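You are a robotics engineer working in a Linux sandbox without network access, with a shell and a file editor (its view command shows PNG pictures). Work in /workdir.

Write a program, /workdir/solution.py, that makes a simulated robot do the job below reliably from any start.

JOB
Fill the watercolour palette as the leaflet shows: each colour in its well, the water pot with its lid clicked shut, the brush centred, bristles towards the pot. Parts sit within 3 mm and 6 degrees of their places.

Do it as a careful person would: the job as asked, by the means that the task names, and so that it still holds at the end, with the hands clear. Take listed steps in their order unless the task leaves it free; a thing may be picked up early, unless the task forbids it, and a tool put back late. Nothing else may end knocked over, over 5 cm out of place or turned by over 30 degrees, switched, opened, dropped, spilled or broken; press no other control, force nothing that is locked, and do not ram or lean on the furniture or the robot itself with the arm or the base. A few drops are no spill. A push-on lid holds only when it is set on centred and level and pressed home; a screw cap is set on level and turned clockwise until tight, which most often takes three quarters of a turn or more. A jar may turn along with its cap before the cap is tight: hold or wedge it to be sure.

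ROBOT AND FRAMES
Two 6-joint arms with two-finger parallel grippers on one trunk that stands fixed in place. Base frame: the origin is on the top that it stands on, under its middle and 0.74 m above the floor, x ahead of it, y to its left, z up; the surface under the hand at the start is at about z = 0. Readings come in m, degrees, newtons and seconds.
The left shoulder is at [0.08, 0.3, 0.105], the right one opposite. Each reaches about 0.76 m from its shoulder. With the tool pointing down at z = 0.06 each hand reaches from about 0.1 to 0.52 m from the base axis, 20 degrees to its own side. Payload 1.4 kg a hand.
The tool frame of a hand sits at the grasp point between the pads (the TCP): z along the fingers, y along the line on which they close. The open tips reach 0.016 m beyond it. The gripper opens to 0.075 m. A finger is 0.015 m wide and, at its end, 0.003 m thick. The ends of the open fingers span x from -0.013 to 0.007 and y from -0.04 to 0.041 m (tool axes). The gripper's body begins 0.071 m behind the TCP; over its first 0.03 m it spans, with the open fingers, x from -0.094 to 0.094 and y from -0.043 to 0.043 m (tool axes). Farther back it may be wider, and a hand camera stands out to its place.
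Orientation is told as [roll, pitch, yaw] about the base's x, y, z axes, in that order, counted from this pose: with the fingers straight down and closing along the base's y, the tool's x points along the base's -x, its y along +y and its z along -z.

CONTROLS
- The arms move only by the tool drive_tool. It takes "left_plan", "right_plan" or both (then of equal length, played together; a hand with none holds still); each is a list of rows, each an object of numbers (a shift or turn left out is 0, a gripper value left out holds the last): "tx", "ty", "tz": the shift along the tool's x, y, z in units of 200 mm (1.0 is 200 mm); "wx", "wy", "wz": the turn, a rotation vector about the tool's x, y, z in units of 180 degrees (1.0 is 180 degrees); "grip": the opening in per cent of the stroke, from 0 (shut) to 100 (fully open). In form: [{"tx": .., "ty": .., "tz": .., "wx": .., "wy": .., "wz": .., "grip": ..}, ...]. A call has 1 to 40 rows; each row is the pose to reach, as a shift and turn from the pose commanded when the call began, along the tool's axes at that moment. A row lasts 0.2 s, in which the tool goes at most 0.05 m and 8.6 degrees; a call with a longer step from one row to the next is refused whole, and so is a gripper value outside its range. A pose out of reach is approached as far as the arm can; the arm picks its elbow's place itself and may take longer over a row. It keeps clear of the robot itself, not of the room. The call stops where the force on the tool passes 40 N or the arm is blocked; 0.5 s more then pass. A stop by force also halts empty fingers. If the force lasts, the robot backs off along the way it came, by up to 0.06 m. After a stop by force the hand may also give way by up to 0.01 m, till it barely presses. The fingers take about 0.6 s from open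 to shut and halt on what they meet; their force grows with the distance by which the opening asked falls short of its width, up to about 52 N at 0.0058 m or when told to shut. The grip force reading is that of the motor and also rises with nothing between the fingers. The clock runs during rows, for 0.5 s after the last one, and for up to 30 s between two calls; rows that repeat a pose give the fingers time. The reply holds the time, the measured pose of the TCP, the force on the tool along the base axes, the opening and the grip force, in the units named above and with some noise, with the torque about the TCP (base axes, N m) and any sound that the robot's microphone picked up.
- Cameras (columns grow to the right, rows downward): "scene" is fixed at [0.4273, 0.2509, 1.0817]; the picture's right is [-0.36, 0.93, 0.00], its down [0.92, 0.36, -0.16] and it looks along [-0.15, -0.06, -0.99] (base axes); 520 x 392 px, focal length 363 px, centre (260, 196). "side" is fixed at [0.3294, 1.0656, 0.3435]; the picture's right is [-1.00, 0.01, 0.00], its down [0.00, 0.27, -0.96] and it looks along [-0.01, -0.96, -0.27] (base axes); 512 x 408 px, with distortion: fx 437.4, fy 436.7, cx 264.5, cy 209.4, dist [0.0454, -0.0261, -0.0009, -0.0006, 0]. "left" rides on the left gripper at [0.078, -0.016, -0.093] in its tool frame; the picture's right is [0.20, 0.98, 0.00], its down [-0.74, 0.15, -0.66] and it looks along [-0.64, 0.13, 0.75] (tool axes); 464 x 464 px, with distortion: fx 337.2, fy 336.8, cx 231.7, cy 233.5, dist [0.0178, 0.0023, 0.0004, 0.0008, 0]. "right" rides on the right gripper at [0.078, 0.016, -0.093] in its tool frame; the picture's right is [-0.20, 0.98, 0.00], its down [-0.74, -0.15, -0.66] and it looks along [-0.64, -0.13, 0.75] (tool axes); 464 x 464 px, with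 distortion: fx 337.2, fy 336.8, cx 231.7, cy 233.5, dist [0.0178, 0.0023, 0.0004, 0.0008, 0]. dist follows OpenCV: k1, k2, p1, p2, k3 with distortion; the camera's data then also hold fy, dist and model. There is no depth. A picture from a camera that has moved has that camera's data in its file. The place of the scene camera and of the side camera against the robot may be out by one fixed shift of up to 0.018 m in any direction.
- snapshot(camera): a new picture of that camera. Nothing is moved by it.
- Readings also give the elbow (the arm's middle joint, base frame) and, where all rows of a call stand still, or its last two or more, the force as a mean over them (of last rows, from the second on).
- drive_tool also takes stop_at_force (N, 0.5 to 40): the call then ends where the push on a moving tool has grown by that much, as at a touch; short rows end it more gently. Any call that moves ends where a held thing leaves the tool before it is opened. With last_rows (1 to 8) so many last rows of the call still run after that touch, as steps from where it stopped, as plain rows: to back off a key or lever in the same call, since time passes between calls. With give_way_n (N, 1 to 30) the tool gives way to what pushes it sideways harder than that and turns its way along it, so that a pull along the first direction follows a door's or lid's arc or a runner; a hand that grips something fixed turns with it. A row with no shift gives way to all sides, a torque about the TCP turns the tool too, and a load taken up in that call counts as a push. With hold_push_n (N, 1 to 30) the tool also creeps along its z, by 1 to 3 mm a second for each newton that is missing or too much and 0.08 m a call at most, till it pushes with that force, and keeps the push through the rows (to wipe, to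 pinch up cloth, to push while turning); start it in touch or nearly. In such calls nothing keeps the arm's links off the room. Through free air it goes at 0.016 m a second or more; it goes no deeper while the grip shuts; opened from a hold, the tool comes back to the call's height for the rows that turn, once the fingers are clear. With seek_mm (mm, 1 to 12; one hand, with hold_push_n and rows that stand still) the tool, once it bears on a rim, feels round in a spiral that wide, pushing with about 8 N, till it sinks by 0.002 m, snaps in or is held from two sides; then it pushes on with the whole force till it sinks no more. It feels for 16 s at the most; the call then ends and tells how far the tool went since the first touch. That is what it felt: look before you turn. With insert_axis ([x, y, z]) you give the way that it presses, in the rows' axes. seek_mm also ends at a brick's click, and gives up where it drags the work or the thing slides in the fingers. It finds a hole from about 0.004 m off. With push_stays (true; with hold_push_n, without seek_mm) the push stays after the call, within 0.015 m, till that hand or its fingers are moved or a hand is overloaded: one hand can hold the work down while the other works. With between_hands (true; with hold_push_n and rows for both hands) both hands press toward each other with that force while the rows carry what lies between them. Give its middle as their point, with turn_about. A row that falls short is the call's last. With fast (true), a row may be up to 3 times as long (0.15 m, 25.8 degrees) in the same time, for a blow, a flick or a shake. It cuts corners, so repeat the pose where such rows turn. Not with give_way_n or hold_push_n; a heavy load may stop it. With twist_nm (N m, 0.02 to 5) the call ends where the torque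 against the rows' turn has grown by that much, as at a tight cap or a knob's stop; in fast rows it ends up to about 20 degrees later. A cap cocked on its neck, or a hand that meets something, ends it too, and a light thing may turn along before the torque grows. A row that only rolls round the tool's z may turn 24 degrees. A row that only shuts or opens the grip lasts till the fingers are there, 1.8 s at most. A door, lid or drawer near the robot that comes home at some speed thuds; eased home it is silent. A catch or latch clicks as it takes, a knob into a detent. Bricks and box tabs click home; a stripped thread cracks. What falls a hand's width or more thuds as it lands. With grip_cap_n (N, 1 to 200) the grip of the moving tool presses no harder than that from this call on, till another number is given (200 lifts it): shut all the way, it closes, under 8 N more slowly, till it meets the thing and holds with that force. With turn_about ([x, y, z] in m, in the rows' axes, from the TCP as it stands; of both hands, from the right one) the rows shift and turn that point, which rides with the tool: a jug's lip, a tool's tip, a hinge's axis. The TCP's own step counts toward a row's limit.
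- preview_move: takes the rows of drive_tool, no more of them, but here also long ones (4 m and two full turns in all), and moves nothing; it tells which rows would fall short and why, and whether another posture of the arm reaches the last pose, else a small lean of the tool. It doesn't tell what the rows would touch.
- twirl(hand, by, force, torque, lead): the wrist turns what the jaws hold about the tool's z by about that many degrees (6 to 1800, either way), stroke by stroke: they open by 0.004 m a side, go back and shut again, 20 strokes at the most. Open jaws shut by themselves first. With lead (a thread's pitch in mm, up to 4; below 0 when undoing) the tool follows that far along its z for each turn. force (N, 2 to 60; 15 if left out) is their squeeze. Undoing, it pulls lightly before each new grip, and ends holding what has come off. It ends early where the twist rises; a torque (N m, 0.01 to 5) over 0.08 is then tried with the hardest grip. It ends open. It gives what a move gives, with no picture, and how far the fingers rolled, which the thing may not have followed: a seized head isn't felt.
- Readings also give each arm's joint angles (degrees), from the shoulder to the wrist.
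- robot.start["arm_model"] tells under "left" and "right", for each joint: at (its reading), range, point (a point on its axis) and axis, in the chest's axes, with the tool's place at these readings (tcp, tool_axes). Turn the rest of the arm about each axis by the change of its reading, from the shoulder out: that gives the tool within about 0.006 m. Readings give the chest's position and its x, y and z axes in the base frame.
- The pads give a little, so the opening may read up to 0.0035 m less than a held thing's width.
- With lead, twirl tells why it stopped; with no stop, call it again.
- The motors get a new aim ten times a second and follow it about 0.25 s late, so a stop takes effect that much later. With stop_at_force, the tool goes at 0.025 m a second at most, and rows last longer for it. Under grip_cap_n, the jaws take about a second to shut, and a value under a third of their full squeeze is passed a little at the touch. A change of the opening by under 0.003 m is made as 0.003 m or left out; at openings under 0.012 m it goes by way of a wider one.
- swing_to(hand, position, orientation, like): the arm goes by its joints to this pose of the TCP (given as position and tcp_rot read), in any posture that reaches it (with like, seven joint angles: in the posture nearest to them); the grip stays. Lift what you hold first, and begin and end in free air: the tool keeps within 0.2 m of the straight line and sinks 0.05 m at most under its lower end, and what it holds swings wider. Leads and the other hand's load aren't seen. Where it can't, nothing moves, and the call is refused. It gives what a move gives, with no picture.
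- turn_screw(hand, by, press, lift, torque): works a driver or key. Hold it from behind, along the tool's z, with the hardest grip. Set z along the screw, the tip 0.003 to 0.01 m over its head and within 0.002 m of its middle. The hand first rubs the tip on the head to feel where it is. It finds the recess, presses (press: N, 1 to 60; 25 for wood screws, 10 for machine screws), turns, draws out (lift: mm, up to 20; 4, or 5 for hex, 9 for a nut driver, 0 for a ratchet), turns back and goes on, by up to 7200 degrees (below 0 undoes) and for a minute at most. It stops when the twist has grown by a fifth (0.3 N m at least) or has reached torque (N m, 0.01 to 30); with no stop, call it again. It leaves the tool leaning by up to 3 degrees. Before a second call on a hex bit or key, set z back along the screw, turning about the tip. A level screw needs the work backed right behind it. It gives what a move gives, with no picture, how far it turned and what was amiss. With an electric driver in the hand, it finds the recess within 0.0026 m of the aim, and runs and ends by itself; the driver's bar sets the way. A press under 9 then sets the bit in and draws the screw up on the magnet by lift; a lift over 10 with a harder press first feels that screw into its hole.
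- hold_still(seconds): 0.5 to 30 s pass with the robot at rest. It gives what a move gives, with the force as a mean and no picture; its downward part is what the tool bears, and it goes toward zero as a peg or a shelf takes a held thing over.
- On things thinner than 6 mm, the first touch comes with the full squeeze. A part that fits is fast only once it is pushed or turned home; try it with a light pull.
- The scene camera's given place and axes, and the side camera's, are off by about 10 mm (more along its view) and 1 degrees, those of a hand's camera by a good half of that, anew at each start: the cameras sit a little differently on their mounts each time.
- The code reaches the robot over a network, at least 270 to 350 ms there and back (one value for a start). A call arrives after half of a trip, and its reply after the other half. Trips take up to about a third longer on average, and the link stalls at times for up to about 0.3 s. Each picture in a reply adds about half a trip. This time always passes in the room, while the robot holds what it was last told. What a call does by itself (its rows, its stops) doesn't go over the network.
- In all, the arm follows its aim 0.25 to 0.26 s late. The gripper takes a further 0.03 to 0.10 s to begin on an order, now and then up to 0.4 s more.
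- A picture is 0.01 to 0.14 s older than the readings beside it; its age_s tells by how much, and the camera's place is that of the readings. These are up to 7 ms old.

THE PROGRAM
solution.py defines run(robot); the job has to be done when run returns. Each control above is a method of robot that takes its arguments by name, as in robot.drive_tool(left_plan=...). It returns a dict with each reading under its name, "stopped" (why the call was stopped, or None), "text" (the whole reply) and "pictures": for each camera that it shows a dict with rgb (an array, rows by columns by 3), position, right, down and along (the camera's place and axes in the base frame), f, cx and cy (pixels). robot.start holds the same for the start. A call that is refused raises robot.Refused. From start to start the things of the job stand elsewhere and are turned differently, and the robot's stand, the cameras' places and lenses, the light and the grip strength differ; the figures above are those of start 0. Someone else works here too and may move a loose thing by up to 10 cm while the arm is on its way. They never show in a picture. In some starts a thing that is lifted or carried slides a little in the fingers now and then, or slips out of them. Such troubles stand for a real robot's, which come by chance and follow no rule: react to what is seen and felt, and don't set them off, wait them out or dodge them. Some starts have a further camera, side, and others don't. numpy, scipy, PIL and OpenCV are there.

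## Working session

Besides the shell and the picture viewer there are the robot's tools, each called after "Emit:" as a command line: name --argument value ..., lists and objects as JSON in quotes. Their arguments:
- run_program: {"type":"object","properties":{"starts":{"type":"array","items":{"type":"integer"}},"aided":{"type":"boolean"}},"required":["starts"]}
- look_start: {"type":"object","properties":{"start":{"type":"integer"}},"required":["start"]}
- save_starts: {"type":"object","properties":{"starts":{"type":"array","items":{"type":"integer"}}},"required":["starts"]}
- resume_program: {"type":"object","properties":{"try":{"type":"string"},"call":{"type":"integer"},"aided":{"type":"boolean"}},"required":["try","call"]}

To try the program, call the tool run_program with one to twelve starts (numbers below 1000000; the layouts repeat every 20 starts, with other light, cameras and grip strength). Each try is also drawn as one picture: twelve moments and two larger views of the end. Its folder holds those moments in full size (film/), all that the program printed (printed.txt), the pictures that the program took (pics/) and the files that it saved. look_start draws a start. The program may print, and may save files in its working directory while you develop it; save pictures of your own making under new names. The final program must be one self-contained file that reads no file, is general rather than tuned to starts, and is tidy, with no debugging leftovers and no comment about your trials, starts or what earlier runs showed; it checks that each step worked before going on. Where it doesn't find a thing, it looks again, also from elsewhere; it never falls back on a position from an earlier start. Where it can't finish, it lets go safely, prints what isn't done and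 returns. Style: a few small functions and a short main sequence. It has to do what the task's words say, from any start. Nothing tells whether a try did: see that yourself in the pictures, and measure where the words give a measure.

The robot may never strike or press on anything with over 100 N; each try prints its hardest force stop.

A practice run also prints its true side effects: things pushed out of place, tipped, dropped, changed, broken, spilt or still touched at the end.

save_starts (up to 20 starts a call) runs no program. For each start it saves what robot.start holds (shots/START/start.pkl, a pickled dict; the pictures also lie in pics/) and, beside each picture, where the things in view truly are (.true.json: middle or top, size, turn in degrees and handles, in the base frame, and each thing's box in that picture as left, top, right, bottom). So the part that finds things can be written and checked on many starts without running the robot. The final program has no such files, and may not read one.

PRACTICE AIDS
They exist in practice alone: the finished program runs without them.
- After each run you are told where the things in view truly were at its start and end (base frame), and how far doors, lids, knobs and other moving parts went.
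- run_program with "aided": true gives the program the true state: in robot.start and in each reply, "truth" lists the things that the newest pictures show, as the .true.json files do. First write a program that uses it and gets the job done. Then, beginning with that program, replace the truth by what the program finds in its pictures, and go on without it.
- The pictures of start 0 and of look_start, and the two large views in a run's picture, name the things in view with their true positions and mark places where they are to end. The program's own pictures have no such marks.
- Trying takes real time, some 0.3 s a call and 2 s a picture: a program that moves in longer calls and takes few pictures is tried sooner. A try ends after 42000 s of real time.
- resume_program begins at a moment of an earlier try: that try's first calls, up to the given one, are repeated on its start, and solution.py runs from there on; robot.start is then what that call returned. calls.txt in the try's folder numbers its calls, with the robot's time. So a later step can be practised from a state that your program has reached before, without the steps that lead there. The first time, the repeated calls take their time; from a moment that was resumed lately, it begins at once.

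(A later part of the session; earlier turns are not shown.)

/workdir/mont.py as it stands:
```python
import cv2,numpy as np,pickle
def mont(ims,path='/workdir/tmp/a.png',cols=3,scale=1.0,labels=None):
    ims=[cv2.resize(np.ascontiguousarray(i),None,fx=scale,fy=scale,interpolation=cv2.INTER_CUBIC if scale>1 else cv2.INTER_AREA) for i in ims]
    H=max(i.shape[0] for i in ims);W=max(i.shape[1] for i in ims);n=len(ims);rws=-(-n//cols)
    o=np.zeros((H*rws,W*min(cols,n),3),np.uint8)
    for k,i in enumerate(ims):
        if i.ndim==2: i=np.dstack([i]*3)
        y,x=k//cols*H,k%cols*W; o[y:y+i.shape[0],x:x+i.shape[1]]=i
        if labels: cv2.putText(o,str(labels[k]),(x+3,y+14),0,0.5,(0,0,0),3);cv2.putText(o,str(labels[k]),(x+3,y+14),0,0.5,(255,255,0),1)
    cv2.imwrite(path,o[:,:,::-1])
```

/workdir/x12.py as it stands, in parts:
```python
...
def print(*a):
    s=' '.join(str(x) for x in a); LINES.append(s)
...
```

```bash
cd /workdir; sed -n 1260,1666p solution.py
```

```text
# ---------------------------------------------------------------- planning grasps
# A grasp is the part's pose in the tool's frame. Costs are in rough points of risk.

TIP = np.array([0.5, 0, 16]) * MM
DETOUR = 25  # the cost of setting a part down and taking it anew
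TOO_HARD = 35  # the cost from which on a way in is not tried
ASKEW = [(0, 0)] + [pair for degrees in (10, -10, 20, -20) for pair in ((degrees, 0), (0, degrees))]


def backed(T, distance):
    """A pose of the tool drawn back between upward and its own axis."""
    return shift(distance * unit(Z - T[:3, 2])) @ T


def cheapest(plans, costs):
    """The least total cost and its plan. A plan's costs come one by one, and only while they can still matter."""
    queue = [(0, index, plan, costs(plan)) for index, plan in enumerate(plans)]
    while queue and queue[0][0] < np.inf:
        total, index, plan, pending = queue[0]
        cost = next(pending, None)
        if cost is None:
            return total, plan
        heapq.heapreplace(queue, (total + cost, index, plan, pending))
    return np.inf, None


def strain(arm, poses, opening, solids):
    """A cost for poses of the tool that are near the joints' limits or near the solids."""
    if not all(arm.reaches(T) for T in poses):
        return np.inf
    gap = min(clearances(arm, T, opening, solids).min() for T in poses)
    _, _, elbow, _, _, roll = np.abs([arm.joints(T) for T in poses]).max(0) / DEG
    return np.inf if gap < -2 * MM else max(5 - gap / MM, 0) ** 2 / 2 + (roll / 80) ** 2 + max(elbow - 130, 0) / 3


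def cramp(arm, poses):
    """A cost for poses of the tool where the robot might halt it for being too near to its own body."""
    last = poses[-1]
    if arm.joints(last)[2] < ELBOW_FOLD - 3 * DEG and norm(last[:2, 3]) > 0.22:
        return 0
    if not arm.allows(poses):
        return np.inf
    return 0 if arm.allows(poses + [shift(-8 * MM * Z - 6 * MM * outward(last[:3, 3])) @ last]) else 15


def best_way_in(bench, part, grasp):
    """The cost of the easiest way into the part's place, and its poses along it in the palette's frame."""
    solids, opening = bench.solids(part), part.extent(grasp[1, :3]) + 7 * MM
    steepness = unit(apply(inv(grasp), bench.arm.mount[:3, 3]))[2]

    def costs(path):
        first, last = (bench.palette.pose @ T @ inv(grasp) for T in (path[0], path[-1]))
        failed = sum(norm(T[:3, 3] - path[0][:3, 3]) < MM for T in bench.ways_tried)
        pivoting = max(0.1 - abs(first[2, 1]), 0)
        yield 10 * (1 + first[2, 2]) + 3 * failed + 60 * pivoting + 60 * max(0.55 - steepness, 0)
        poses = [backed(first, 0.025), first, backed(last, 6 * MM)]
        yield strain(bench.arm, poses, opening, solids)
        yield cramp(bench.arm, poses)

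    return cheapest(part.paths if steepness > STEEP else [], costs)


def free_places(bench):
    """The roomiest places on the board within easy reach."""
    places = apply(bench.board.pose, grid(np.arange(-280, 281, 20), np.arange(-100, 101, 20), [0]) * MM)
    room = np.min([solid.distance(places + 8 * MM * Z) for solid in bench.solids(bench.board, bench.held)[1:]], 0)
    return places[np.argsort(0.2 * np.abs(norm(places - ARM_BASE, axis=1) - 0.35) - np.minimum(room, 0.07))[:30:6]]


def best_way_down(bench, part, grasp):
    """The cost of setting the part down so that it lies more as it should, and its pose there."""
    solids, others = bench.solids(part), bench.solids(part, bench.board)[1:]
    goal, outline, plans = bench.palette.pose @ part.place, wire(part.hulls[0], 12 * MM), []
    places = free_places(bench)
    for lean in range(-40, 41, 10):
        R, *near = (DOWN @ turn((lean + more) * DEG * Y) @ grasp[:3, :3] for more in (0, -12, 12))
        drop = part.extent(R[2]) / 2
        cost = DETOUR + abs(lean) / 5 + 12 * max(part.lands(other[2]) for other in near) + 300 * drop
        plans += [(cost, T @ pose(R, drop * Z)) for place in places for T in headings(place, 20)]

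    def costs(plan):
        cost, T = plan
        failed = sum(norm(T[:3, 3] - p) < 0.03 for p in bench.places_tried)
        yield cost + 5 * failed + 5 * min(apart(T, goal @ twin) for twin in part.twins[:2])
        points, poses = apply(T, outline), [backed(T @ inv(grasp), back) for back in (0.035, 0)]
        on_board = np.abs(apply(inv(bench.board.pose), points)[:, :2] / [0.315, 0.13]).max() < 1
        yield 0 if on_board and min(solid.distance(points).min() for solid in others) > 0.015 else np.inf
        yield strain(bench.arm, poses, part.extent(grasp[1, :3]) + 8 * MM, solids)
        yield cramp(bench.arm, poses)

    cost, plan = cheapest(plans, costs)
    return cost, plan and plan[1]


def grasp_for(part, closing, lean, yaw=0, tilt=0, shy=0):
    """The grasp of fingers that close one way and lean about it; they may stand askew, and shy of their full bite."""
    up, across = part.up(), part.closings()[closing]
    R = turn(np.radians([tilt, 0, yaw])) @ turn(lean * DEG * Y)
    lowest = ((FINGER[:3] * [MM, 0, MM] - TIP) @ R[2]).max() - abs(R[2, 1]) * part.extent(across) / 4
    down = part.bite - lowest + (5 - 5 * np.cos(lean * DEG) - shy) * MM
    tip = pose(np.c_[np.cross(up, across), across, -up] @ R, part.handle + (part.extent(up) / 2 - down) * up)
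    return shift(TIP) @ inv(tip)


def choose_grasp(bench, part):
    """The best way to take a part where it lies: the grasp to aim at, the one that it gives, and the opening."""
    solids, widths = bench.solids(part), [part.extent(across) / MM for across in part.closings()]

    @functools.cache
    def onward(way, closing, lean):
        return way(bench, part, grasp_for(part, closing, lean))[0]

    def shape(closing, lean, askew, shy, spare):
        aim = grasp_for(part, closing, lean, *askew, shy)
        return aim, grasp_for(part, closing, lean), min(part.extent(aim[1, :3]) + spare * MM, STROKE)

    def costs(plan):
        closing, lean, (yaw, tilt), shy, spare = plan
        shallow = shy + abs(tilt) * DEG * widths[closing] / 4
        yield abs(lean) / 5 + yaw ** 2 / 50 + abs(tilt) / 2.5 + 0.8 * shallow ** 2 + 60 / spare - 3
        way_in = onward(best_way_in, closing, lean)
        yield min(way_in, DETOUR)
        aim, _, opening = shape(*plan)
        poses = [backed(part.pose @ inv(aim), back) for back in (0.03, 0.01, 0)]
        failed = sum(apart(poses[-1], T) < 25 * DEG for T in bench.grasps_tried)
        yield strain(bench.arm, poses, opening, solids) + 4 * failed
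        if way_in > DETOUR:
            yield (way_in if way_in < TOO_HARD else onward(best_way_down, closing, lean)) - DETOUR
        yield cramp(bench.arm, poses)

    cost, plan = cheapest(itertools.product(range(len(widths)), range(-70, 71, 5), ASKEW, (0, 3), (20, 14, 9)), costs)
    if cost == np.inf:
        raise Trouble(f'there is no way to take the {part.name}')
    return shape(*plan)


# ---------------------------------------------------------------- handling the parts

GRIP_FORCE = 15  # N
PATIENCE = 5000  # s, after which nothing new is begun


def as_planned(planned, goal):
    """A pose that has been corrected by sight, as long as it is near the one that was found to be clear."""
    if norm(between(planned, goal) / np.repeat([15 * MM, 10 * DEG], 3)) > 1:
        raise Trouble('things lie otherwise than they seemed')
    return goal


def check_rest(bench, pan, picture):
    """Try each way in which a pan that may have tumbled can lie flat, and go by one that fits clearly and better."""
    tub, foot, fits = Thing('tub'), ground(bench, picture.eye, pan.pose[:3, 3]), []
    tub.outline = tub_outline
    for tilt in ((0, 0), (90, 0), (0, 90)):
        guesses = [pose(R, foot + Z * pan.extent(R[2]) / 2) for R in lying(15, 180, tilt)]
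        fits.append(picture.search(tub, guesses, 0.015, (10, 10, 1, 1, 1, 10), tries=3))
    flat, score = max(fits, key=lambda fit: fit[1])
    if score > max(0.7, picture.fit(tub, pan.pose, np.ones(6))[1]):
        likely, poses = 2 * pan.pose[:3, 2] + Z, [flat @ flip for flip in pan.flips]
        pan.find_at(min(poses, key=lambda T: pan.mismatch(picture, T) - T[:3, 2] @ likely))


def check_face(pan, pictures):
    """Tell by the groove whether close pictures show a pan's paint or its underside, if they show either well."""
    facing = unit(apply(inv(pan.pose), pictures[-1].eye))[2]
    fits = [picture.fit(pan, pan.pose @ pan.flips[int(facing < 0)], (2, 2, 2, 3, 3, 3)) for picture in pictures]
    depths = [pan.groove_depth(picture, T) for picture, (T, score) in zip(pictures, fits) if score > 0.43]
    painted, resting = max(depths, default=0) > 3, pan.pose[2, :3] @ pan.up() > np.cos(10 * DEG)
    if depths and abs(facing) > STEEP and (painted or resting):
        pan.doubtful = not painted
        if painted != (facing > 0):
            pan.last_seen = pan.pose = pan.pose @ pan.flips[1]
            raise Trouble(f'the {pan.name} lies the other way round')


def close_in(bench, part, aim, opening):
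    """Bring the open fingers round a part, by sight as far as it shows well."""
    arm, planned, pictures = bench.arm, part.pose @ inv(aim), []
    bench.grasps_tried.append(planned)
    bench.travel(backed(planned, 0.03), opening)
    bench.check_loose(part, arm.look())
    for distance in (0.008, 0, 0):
        arm.settle(backed(as_planned(planned, part.pose @ inv(aim)), distance))
        pictures.append(arm.look())
        bench.follows(part, pictures[-1])
        if norm(between(arm.tool, part.pose @ inv(aim))[:3]) < 1.6 * MM:
            break
    if part.doubtful and steep(part, pictures[-1].eye):
        check_face(part, pictures)


def take(bench, part, roll):
    """Look at a part from above, grip it and lift it."""
    arm, picture = bench.arm, bench.view(part.pose[:3, 3], part.distance, roll, opening=55 * MM)
    if part.handled and isinstance(part, Pan):
        check_rest(bench, part, picture)
    bench.check_loose(part, picture)
    aim, grasp, opening = choose_grasp(bench, part)
    close_in(bench, part, aim, opening)
    arm.grip(0, GRIP_FORCE)
    seen = inv(arm.tool) @ part.pose
    squared = turn(np.cross(seen[:3, :3] @ grasp[1, :3], Y)) @ seen[:3, :3]
    bench.held, bench.grasp = part, pose(squared, seen[:3, 3] - Y * apply(seen, part.handle)[1])
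    part.handled, bench.misses, arm.heard = True, 0, ''
    if not bench.feel_grip():
        arm.grip(opening)
    arm.glide([backed(arm.tool, 0.02)], 8 * MM)
    bench.check_held(part, arm.look())


def let_go(bench):
    arm = bench.arm
    arm.grip(arm.opening + 8 * MM)
    part = bench.release()
    arm.glide([backed(arm.tool, 0.012), backed(arm.tool, 0.03)], 6 * MM)
    return part


def insert(bench, part, path):
    """Carry the held part over its place, line it up by sight, lead it in and let go if it has gone down."""
    arm = bench.arm

    def tool_at(T):
        return bench.palette.pose @ T @ inv(bench.grasp)

    planned = tool_at(path[0])
    bench.travel(backed(planned, 0.015))
    for _ in range(4):
        picture = arm.look()
        bench.check_held(part, picture)
        bench.check_palette(picture)
        if norm(between(bench.palette.pose @ path[0], part.pose)[:3] * [1, 1, 0.6]) < 1.3 * MM:
            break
        arm.settle(as_planned(planned, tool_at(path[0])))
    bench.ways_tried.append(path[0])
    bench.misses += 1
    arm.glide([tool_at(T) for T in path[1:]], 1.5 * MM)
    height = (arm.tool @ bench.grasp - bench.palette.pose @ part.place)[2, 3]
    if height > part.depth:
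        arm.glide([tool_at(path[0])], 3 * MM)
        raise Trouble(f'the {part.name} did not go in')
    let_go(bench)


def set_down(bench):
    """Put the held part on a free place, to be looked for and taken anew."""
    _, T = best_way_down(bench, bench.held, bench.grasp)
    if T is None:
        raise Trouble(f'there is no place to set the {bench.held.name} down')
    bench.places_tried.append(T[:3, 3])
    bench.travel(backed(T @ inv(bench.grasp), 0.02))
    bench.arm.glide([shift(height * MM * Z) @ T @ inv(bench.grasp) for height in (8, -1)], 3 * MM)
    let_go(bench).lose()
    bench.unsure = True


def empty_hand(bench):
    """Set down whatever is still held, on the spot if there is no better place."""
    if bench.feel_grip() and not works(set_down, bench) and bench.feel_grip():
        tool = bench.arm.tool
        works(bench.arm.glide, [shift(-apply(tool @ bench.grasp, bench.held.hulls[0])[:, 2].min() * Z) @ tool], 3 * MM)
        let_go(bench).lose()


def sits(bench, part, picture):
    """Whether a picture shows the part in its place."""
    picture.blockers, part.pose = [], bench.palette.pose @ part.place
    if not steep(part, picture.eye) or picture.shows(apply(part.pose, part.hulls[0] / 2)).mean() < 0.7:
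        return False
    bench.check_palette(picture)
    home = part.pose = bench.palette.pose @ part.place
    if not bench.sees(part, picture, (2, 2, 1.5, 4, 4, 3)):
        return False
    off = inv(home) @ part.pose
    aligned = part.axis @ off[:3, :3] @ part.axis > np.cos(5 * DEG)
    return aligned and norm(off[:2, 3]) < 3 * MM and abs(off[2, 3]) < 3 * MM


def is_centred(bench, brush, picture):
    """Whether the brush, which can slide in its clips, lies in their middle; it is put there more exactly than kept."""
    home = bench.palette.pose @ brush.place
    start = home @ shift(between(home, brush.pose)[0] * X)
    T, _ = picture.fit(brush, start, (4, 0.5, 0.3, 0.3, 0.3, 0.5), home[:3, :3])
    return abs(between(home, T)[0]) < (2.4 if brush.done else 1.6) * MM


def is_home(bench, part, picture):
    """Whether the part sits in its place, by this picture if that will do, or else by one from above."""
    if not isinstance(part, Brush) and sits(bench, part, picture):
        return True
    picture = bench.view(apply(bench.palette.pose, part.place[:3, 3]), part.distance)
    return sits(bench, part, picture) and (not isinstance(part, Brush) or is_centred(bench, part, picture))


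def press_home(bench, lid):
    """Press on the middle of the lid with the shut fingers, ever harder, until it is heard to snap."""
    arm, top, solids = bench.arm, apply(lid.pose, 6 * MM * Z), bench.solids(lid)

    def costs(T):
        yield abs(np.arccos(-T[2, 2]) / DEG - 8) / 5
        yield strain(arm, [backed(T, 0.03), T], 0, solids)

    stances = [stance(top, lean, roll) for lean, roll in grid((1, 8, 16, 24), range(-90, 91, 30))]
    _, T = cheapest([pose(R, top) @ shift(-TIP) for R in stances], costs)
    if T is None:
        raise Trouble('the lid cannot be reached')
    bench.travel(backed(T, 0.03), 0)
    bench.check_loose(lid, arm.look())
    T = shift(apply(lid.pose, 6 * MM * Z) - top) @ T
    arm.settle(backed(T, 4 * MM))
    for force in range(8, 45, 5):
        pressing = works(arm.lean_on, T, TIP, force)
        lid.done = 'snap' in arm.heard
        if lid.done or not pressing or arm.reply['left_ft_force'][2] > 31:
            break
    arm.lean_on(T, TIP, 0)
    arm.glide([backed(T, 0.03)], 6 * MM)


def next_to_take(bench, part):
    """A stray part that lies on the part's place, else the part itself."""
    place = apply(bench.palette.pose @ part.place, wire(part.hulls[0], 6 * MM))
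    strays = [other for other in bench.parts if other is not part and not other.done]
    in_the_way = (other for other in strays for solid in other.solids() if solid.distance(place).min() < 2 * MM)
    return next(in_the_way, part)


def attempt(bench, part, roll):
    """Take a part and put it in its place, or down where it is easier to take."""
    if not bench.held:
        take(bench, next_to_take(bench, part), roll)
    cost, path = best_way_in(bench, part, bench.grasp)
    if bench.held is not part or part.doubtful or cost + 15 * bench.misses > TOO_HARD:
        return set_down(bench)
    insert(bench, part, path)
    if not is_home(bench, part, bench.arm.look()):
        raise Trouble(f'the {part.name} does not sit in its place')
    part.done = not isinstance(part, Lid)
    for _ in range(2):
        if not part.done:
            press_home(bench, part)


def fit_in(bench, part):
    """Keep at a part until it is in its place, looking round anew whenever something has gone astray."""
    bench.grasps_tried, bench.ways_tried, bench.places_tried, searches = [], [], [], 0
    for roll in (0, 70, -70) * 4:
        if part.done or searches == 2 or bench.arm.reply['t'] > PATIENCE:
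            break
        bench.feel_grip()
        if part.pose is None or bench.unsure:
            works(take_stock, bench)
        if part.pose is None:
            searches += 1
        else:
            works(attempt, bench, part, roll)
    works(empty_hand, bench)


def inspect(bench):
    """Look over the parts that were put in, and take note of any that are mixed up or no longer sit there."""
    *pans, pot, lid, brush = bench.parts
    if bench.unsure:
        overview(bench)
    picture = bench.view(apply(bench.palette.pose, np.mean(WELLS, 0) * MM), 0.18)
    bench.check_palette(picture)
    placed = [(pan, pan.pose) for pan in pans if pan.done]
    costs = [[pan.mismatch(picture, T) - 0.5 * (pan is other) for other, T in placed] for pan, _ in placed]
    for (pan, _), index in zip(placed, linear_sum_assignment(np.reshape(costs, (len(placed),) * 2))[1]):
        pan.done, pan.pose = pan is placed[index][0], placed[index][1]
    for part in pans + [pot] * (not lid.done) + [brush]:
        part.done = part.done and is_home(bench, part, picture)


# ---------------------------------------------------------------- the job

def works(step, *arguments):
    """Whether a step goes through without trouble."""
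    try:
        step(*arguments)
        return True
    except Trouble as trouble:
        print(f'{step.__name__}: {trouble}')
        return False


def fill(bench, parts, rounds):
    """Put parts in their places in their order, and go over them again until all are seen to sit there."""
    *_, pot, lid, _ = bench.parts
    for _ in range(rounds):
        for part in parts:
            if not part.done and (part is not lid or pot.done):
                fit_in(bench, part)
        if works(inspect, bench) and all(part.done for part in parts):
            break


def run(robot):
    bench = Bench(robot)
    if works(raise_arms, bench) and any(works(get_ready, bench) for _ in range(3)):
        fill(bench, bench.parts[:len(PAINTS)], 2)
        fill(bench, bench.parts, 3)
        works(bench.travel, ASIDE[1])
    missing = [part.name for part in bench.parts if not part.done]
    print(f'Not done: {", ".join(missing)}' if missing else 'The palette is filled.')
```

View /workdir/tmp/whites029.png

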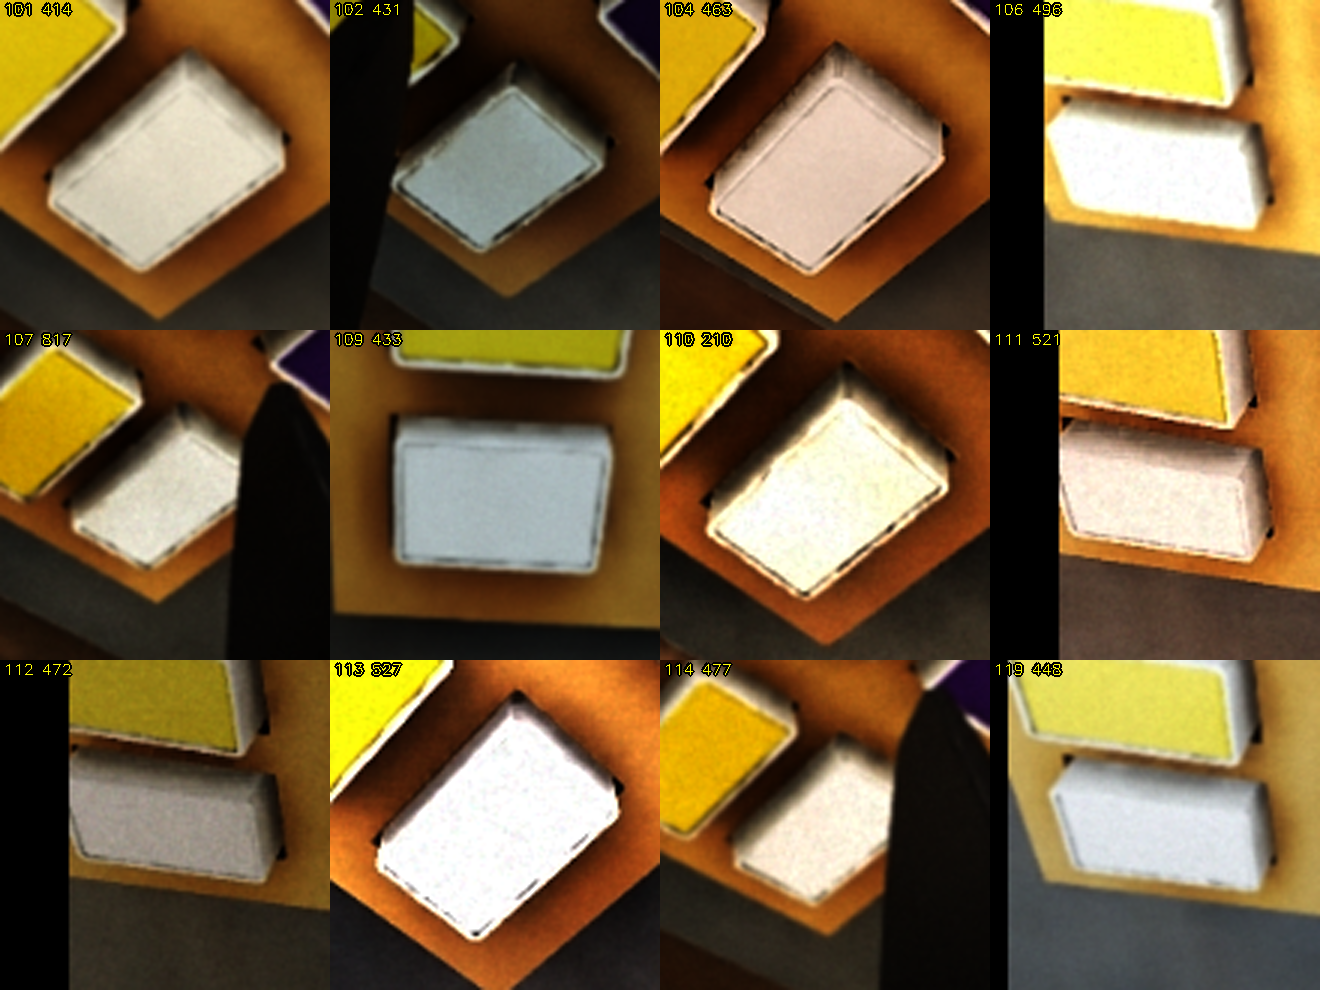

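View /workdir/tmp/ends029.png

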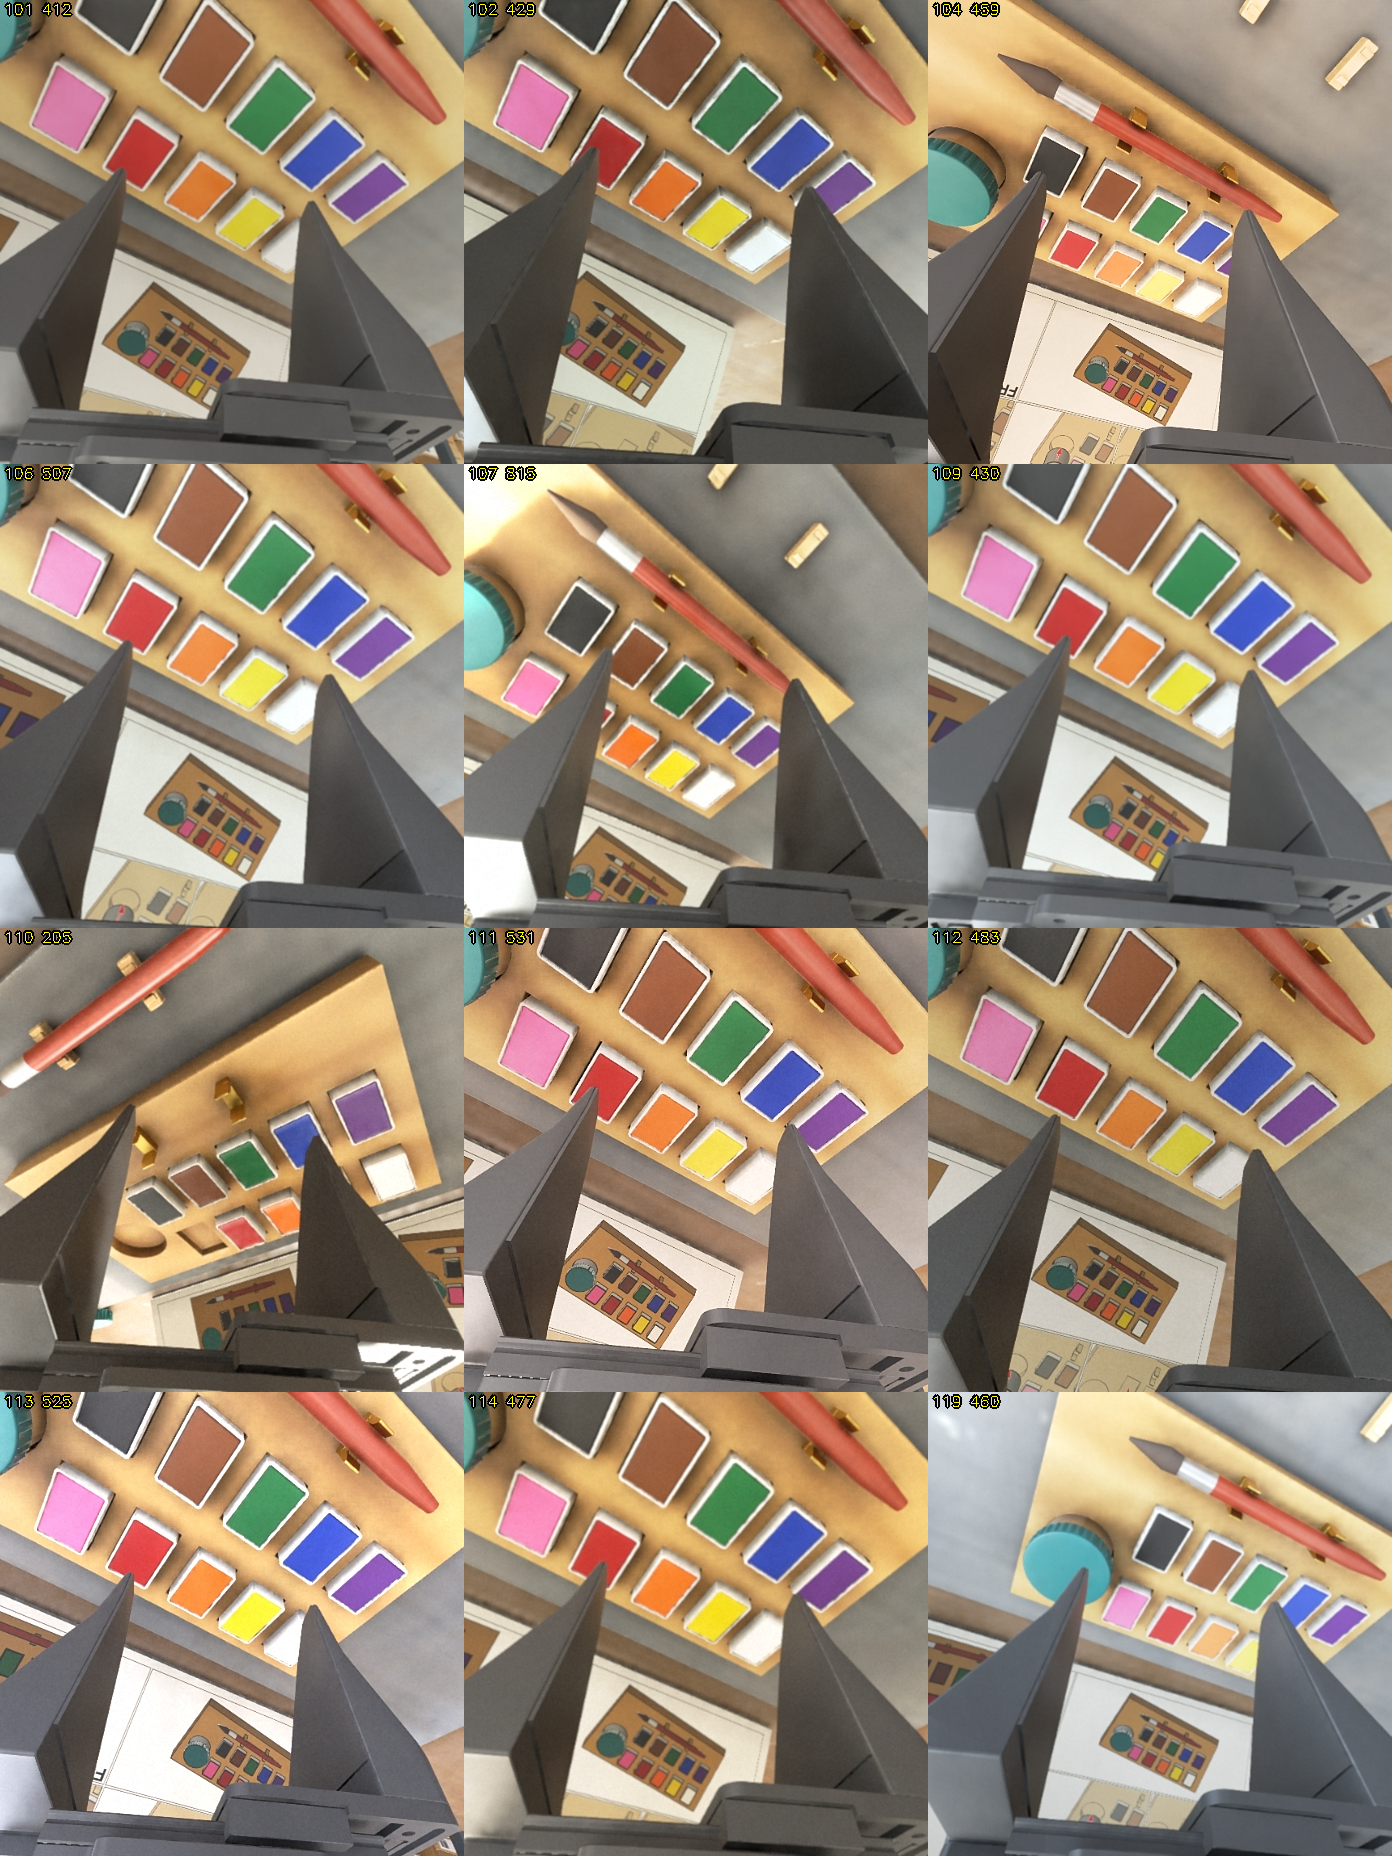

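View /workdir/runs/029_start110/film.png

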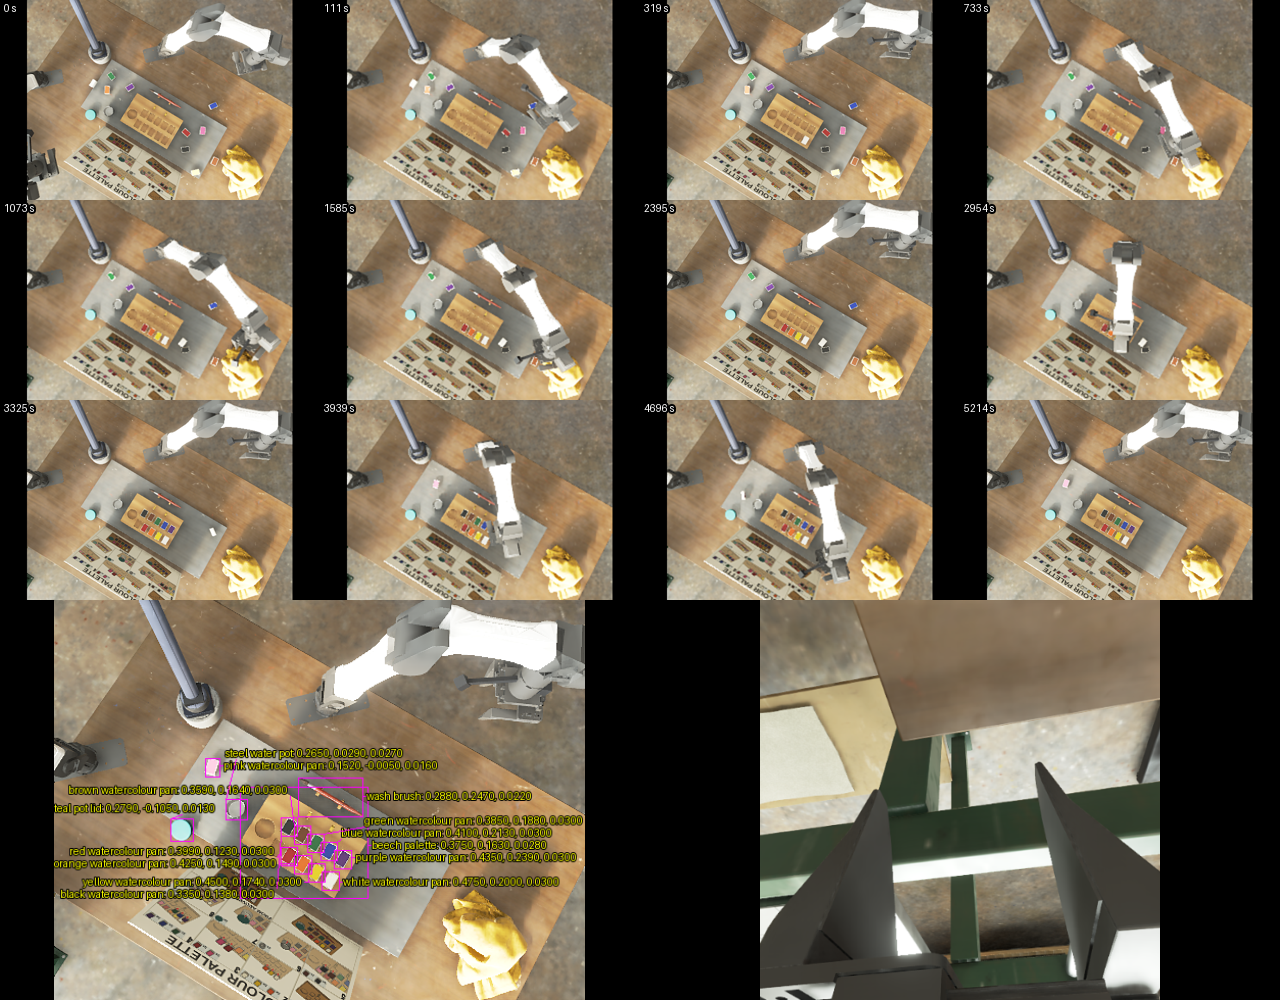

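```bash
cd /workdir; cat fseq.py; cat build.sh; ls src; cat dev.py | head -80; cat x8.py; ls runs/029_start110; ls runs/029_start110/pics | wc -l; ls runs/029_start110/pics | head -8; head -20 runs/029_start110/calls.txt | cut -c1-200
```

```text
import sys,glob,cv2,numpy as np
from mont import mont
d,a,b=sys.argv[1],int(sys.argv[2]),int(sys.argv[3]); step=int(sys.argv[4]) if len(sys.argv)>4 else 1
fs=[f for f in sorted(glob.glob(f'/workdir/runs/{d}/pics/*_left.png'),key=lambda f:int(f.split('/')[-1].split('_')[0])) if a<=int(f.split('/')[-1].split('_')[0])<=b][::step]
print(len(fs))
mont([cv2.imread(f)[...,::-1] for f in fs],cols=7,labels=[f.split('/')[-1][:3] for f in fs],scale=.45)
#!/bin/bash
cd /workdir
if [ $# -gt 0 ]; then cat src/[a-y]_*.py "$@" > solution.py; else cat src/[a-y]_*.py | grep -v '# dev$' > solution.py; fi
python3 -c "import ast;ast.parse(open('/workdir/solution.py').read())"
a_geometry.py
b_shapes.py
c_vision.py
d_arm.py
e_world.py
f_clear.py
g_calibrate.py
h_bench.py
i_survey.py
j_plan.py
k_handle.py


# ================= development only
import pickle, time
LOG=[]; TRUTH={}
def mmdeg(v): return (v*np.repeat([1000,57.296],3)).round(1)
np.set_printoptions(precision=1,suppress=True,linewidth=170)
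_look=Arm.look
def look(arm):
    p=_look(arm)
    p.entry=dict(tag=sys._getframe(1).f_code.co_name,q=arm.angles,jpg=cv2.imencode('.png',p.raw)[1],pose=p.pose,focal=p.focal,centre=p.centre,distortion=p.distortion,opening=arm.opening,tool=arm.tool,fits=[],t=arm.reply['t'],truth=dict(TRUTH))
    LOG.append(p.entry); return p
Arm.look=look
import sys
_init=Picture.__init__
def init(self,data): _init(self,data); self.raw=data['rgb']
Picture.__init__=init
_spot=Bench.spot
def spot(bench,thing,picture,*a,**k):
    before=thing.pose; T,sc=_spot(bench,thing,picture,*a,**k)
    if hasattr(picture,'entry'):
        rows,at,n=picture.trace(thing.outline,T); picture.entry['fits'].append(dict(name=thing.name,T=T,score=sc,px=at[picture.shows(apply(T,rows[:,:3]))],before=before))
    if VERBOSE: print(f'   #{len(LOG)-1} {sys._getframe(1).f_code.co_name} {thing.name} {sc:.2f}',mmdeg(between(before,T)) if before is not None else '', 'in palette' if hasattr(thing,"place") and norm(between(bench.palette.pose@thing.place,T)[:3])<0.03 else '',(between(bench.palette.pose@thing.place,T)[:3]*1000) if hasattr(thing,"place") and norm(between(bench.palette.pose@thing.place,T)[:3])<0.03 else '')
    return T,sc
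Bench.spot=spot
VERBOSE=True
class Spy:
    def __init__(s,robot): s._r=robot; s.start=robot.start; s.Refused=robot.Refused; s.note(robot.start)
    def note(s,r):
        for t in r.get('truth') or []: TRUTH[t['name']]=t
    def __getattr__(s,name):
        f=getattr(s._r,name)
        def g(**k):
            r=f(**k); s.note(r)
            if r.get('stopped'): print('   STOPPED',name,r['stopped'])
            if r.get('heard'): print('   SOUND',r['heard'],r['t'])
            if 'out of reach' in r['text']: print('   SHORT',[l for l in r['text'].split('\n') if 'out of reach' in l][0][:200])
            return r
        return g
def true_name(n): return {'water pot':'steel water pot','lid':'teal pot lid','brush':'wash brush'}.get(n,n.replace(' pan',' watercolour pan'))
def true_error(part):
    p,t=TRUTH['beech palette'],TRUTH[true_name(part.name)]
    P=level(np.r_[p['centre'][:2],0.029],p['yaw']*DEG)@part.place
    return (apply(inv(P),np.array(t['centre']))*1000).round(1),t['tilt'],(t['yaw']-p['yaw']+90)%180-90
MOVES=[]
_play=Arm.play
def play(arm,postures,*a,**k):
    q0=arm.angles; a0=arm.chain.inverse(arm.aim); tag=sys._getframe(1).f_code.co_name
    try: return _play(arm,postures,*a,**k)
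    finally: MOVES.append(dict(tag=tag,q0=q0,a0=a0,postures=np.array(postures),q1=arm.angles,f=arm.reply['left_ft_force'],look=len(LOG),t=arm.reply['t'],opening=arm.opening))
Arm.play=play
def dump(): pickle.dump(dict(looks=LOG,moves=MOVES),open('log.pkl','wb'))
import builtins, traceback
LINES=[]
def print(*a):
    s=' '.join(str(x) for x in a); LINES.append(s)
_run,_fit_in=run,fit_in
BENCH=[]
def fit_in(bench, part):
    BENCH[:]=[bench]
    _fit_in(bench, part)
    try: e=true_error(part)
    except KeyError: e=''
    print('==', part.name, part.done, 't', bench.arm.reply['t'], 'cpu', round(time.process_time()), e)
def run(robot):
    try: _run(Spy(robot))
    except Exception: print(traceback.format_exc())
    finally:
        dump(); open('log.txt','w').write('\n'.join(LINES)+'\n')
        builtins.print('\n'.join([l for l in LINES if not l.startswith(('   ','==','take','way in','home?','press','calib','palette','board','leaflet','offsets','stock','colours'))][-6:])[:700])
calls.txt
film
film.png
pics
printed.txt
solution.py
1410
000_left.json
000_left.png
000_right.json
000_right.png
000_scene.json
000_scene.png
000_side.json
000_side.png
1 1.4 s swing_to
2 2.5 s swing_to
3 2.9 s snapshot
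4 6.5 s drive_tool
5 6.8 s snapshot
6 13.0 s drive_tool
7 13.3 s snapshot
8 17.4 s drive_tool
9 17.9 s snapshot
10 23.1 s drive_tool
11 23.5 s snapshot
12 26.7 s drive_tool
13 27.1 s snapshot
14 33.1 s drive_tool
15 33.4 s snapshot
16 36.6 s drive_tool
17 37.0 s snapshot
18 42.4 s drive_tool
19 42.8 s snapshot
20 48.5 s drive_tool
```

```bash
cd /workdir; ls runs/029_start110/pics | sed 's/_.*//' | sort -nu | tail -3; cat runs/029_start110/pics/100_left.json | head -c 900; echo; ls runs/029_start110/pics/*scene.png | sed 's/.*\///;s/_.*//' | sort -n | tr '\n' ' '; echo; grep -c snapshot runs/029_start110/calls.txt; awk '{print $4}' runs/029_start110/calls.txt | sort | uniq -c; cat mont.py
```

```text
2108
2110
2112

000 006 027 129 168 208 243 309 380 564 720 802 888 1248 1371 1403 1481 1559 1685 1779 1893 1983 2088 
701
    777 drive_tool
    562 preview_move
    701 snapshot
      3 swing_to
import cv2,numpy as np,pickle
def mont(ims,path='/workdir/tmp/a.png',cols=3,scale=1.0,labels=None):
    ims=[cv2.resize(np.ascontiguousarray(i),None,fx=scale,fy=scale,interpolation=cv2.INTER_CUBIC if scale>1 else cv2.INTER_AREA) for i in ims]
    H=max(i.shape[0] for i in ims);W=max(i.shape[1] for i in ims);n=len(ims);rws=-(-n//cols)
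    o=np.zeros((H*rws,W*min(cols,n),3),np.uint8)
    for k,i in enumerate(ims):
        if i.ndim==2: i=np.dstack([i]*3)
        y,x=k//cols*H,k%cols*W; o[y:y+i.shape[0],x:x+i.shape[1]]=i
        if labels: cv2.putText(o,str(labels[k]),(x+3,y+14),0,0.5,(0,0,0),3);cv2.putText(o,str(labels[k]),(x+3,y+14),0,0.5,(255,255,0),1)
    cv2.imwrite(path,o[:,:,::-1])cat: runs/029_start110/pics/100_left.json: No such file or directory
```

```bash
cd /workdir; f=$(ls runs/029_start110/pics/*_left.json | sed -n 30p); echo $f; cat $f; echo; cat > tl.py <<'E'
"""timeline of a run's pictures: number, call, time, camera place"""
import sys,glob,json,numpy as np
def timeline(d):
    fs=sorted(glob.glob(f'/workdir/runs/{d}/pics/*.json'),key=lambda f:int(f.split('/')[-1].split('_')[0]))
    fs=[f for f in fs if not f.split('/')[-1].startswith('000') and 'true' not in f]
    calls=[l.split() for l in open(f'/workdir/runs/{d}/calls.txt')]
    snaps=[(int(c[0]),float(c[1])) for c in calls if c[3]=='snapshot']
    return [(int(f.split('/')[-1].split('_')[0]),f.split('_')[-1][:-5],c,t,f) for f,(c,t) in zip(fs,snaps)]
if __name__=='__main__':
    T=timeline(sys.argv[1]); print(len(T))
    for n,cam,c,t,f in T:
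        if cam=='scene': print(n,cam,c,t)
E
python3 tl.py 029_start110
```

```text
runs/029_start110/pics/089_left.json
{"position": [0.1009, -0.1177, 0.1473], "right": [-0.7574, 0.6502, 0.0589], "down": [0.5907, 0.644, 0.4862], "along": [0.2782, 0.4031, -0.8719], "f": 337.2, "cx": 231.7, "cy": 233.5, "fy": 336.8, "dist": [0.0178, 0.0023, 0.0004, 0.0008, 0], "model": "radial", "age_s": 0.018}
701
6 scene 5 6.8
27 scene 21 48.8
129 scene 100 318.7
168 scene 134 429.2
208 scene 171 530.5
243 scene 204 620.7
309 scene 267 764.5
380 scene 333 1016.0
564 scene 511 1427.8
720 scene 663 1799.7
802 scene 743 2081.9
888 scene 827 2394.5
1248 scene 1183 3054.8
1371 scene 1305 3275.7
1403 scene 1337 3324.7
1481 scene 1415 3462.0
1559 scene 1493 3562.3
1685 scene 1619 3741.5
1779 scene 1712 4068.2
1893 scene 1825 4456.1
1983 scene 1914 4809.6
2088 scene 2018 5173.1
```

```bash
cd /workdir; sed -i "s/f.split('\/')\[-1\]\[:3\]/f.split('\/')[-1].split('_')[0]/" fseq.py; python3 fseq.py 029_start110 243 400
```

```text
66
```

View /workdir/tmp/a.png

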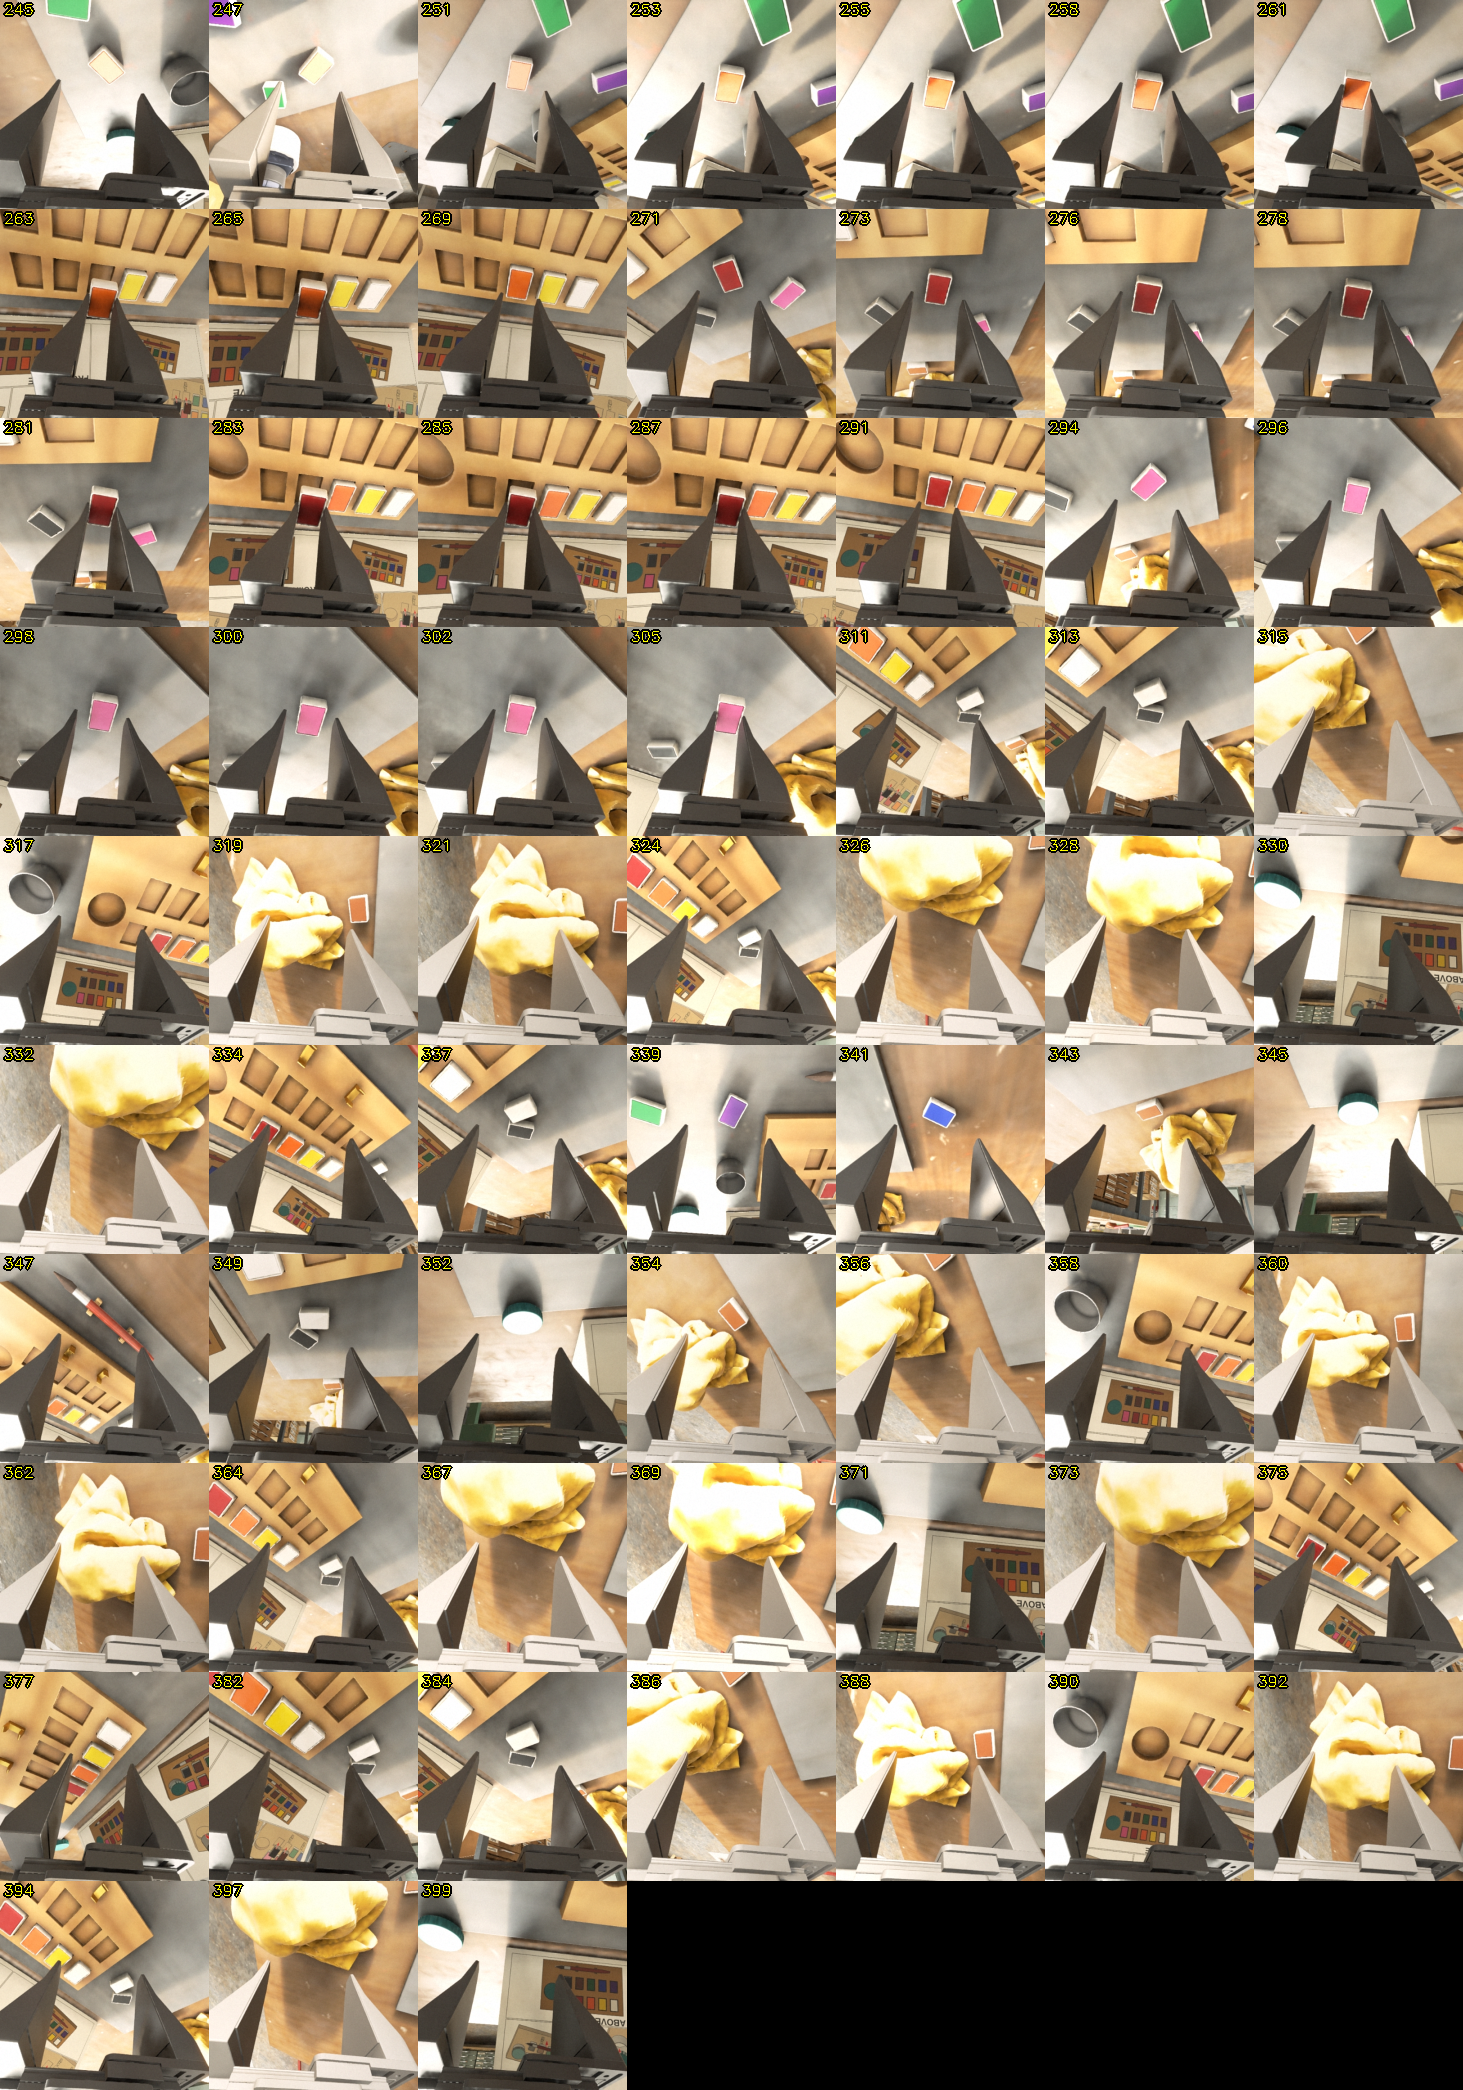

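```bash
cd /workdir; python3 fseq.py 029_start110 1371 1780 2; cp tmp/a.png tmp/b.png;  python3 fseq.py 029_start110 1780 2112 2
```

```text
50
75
```

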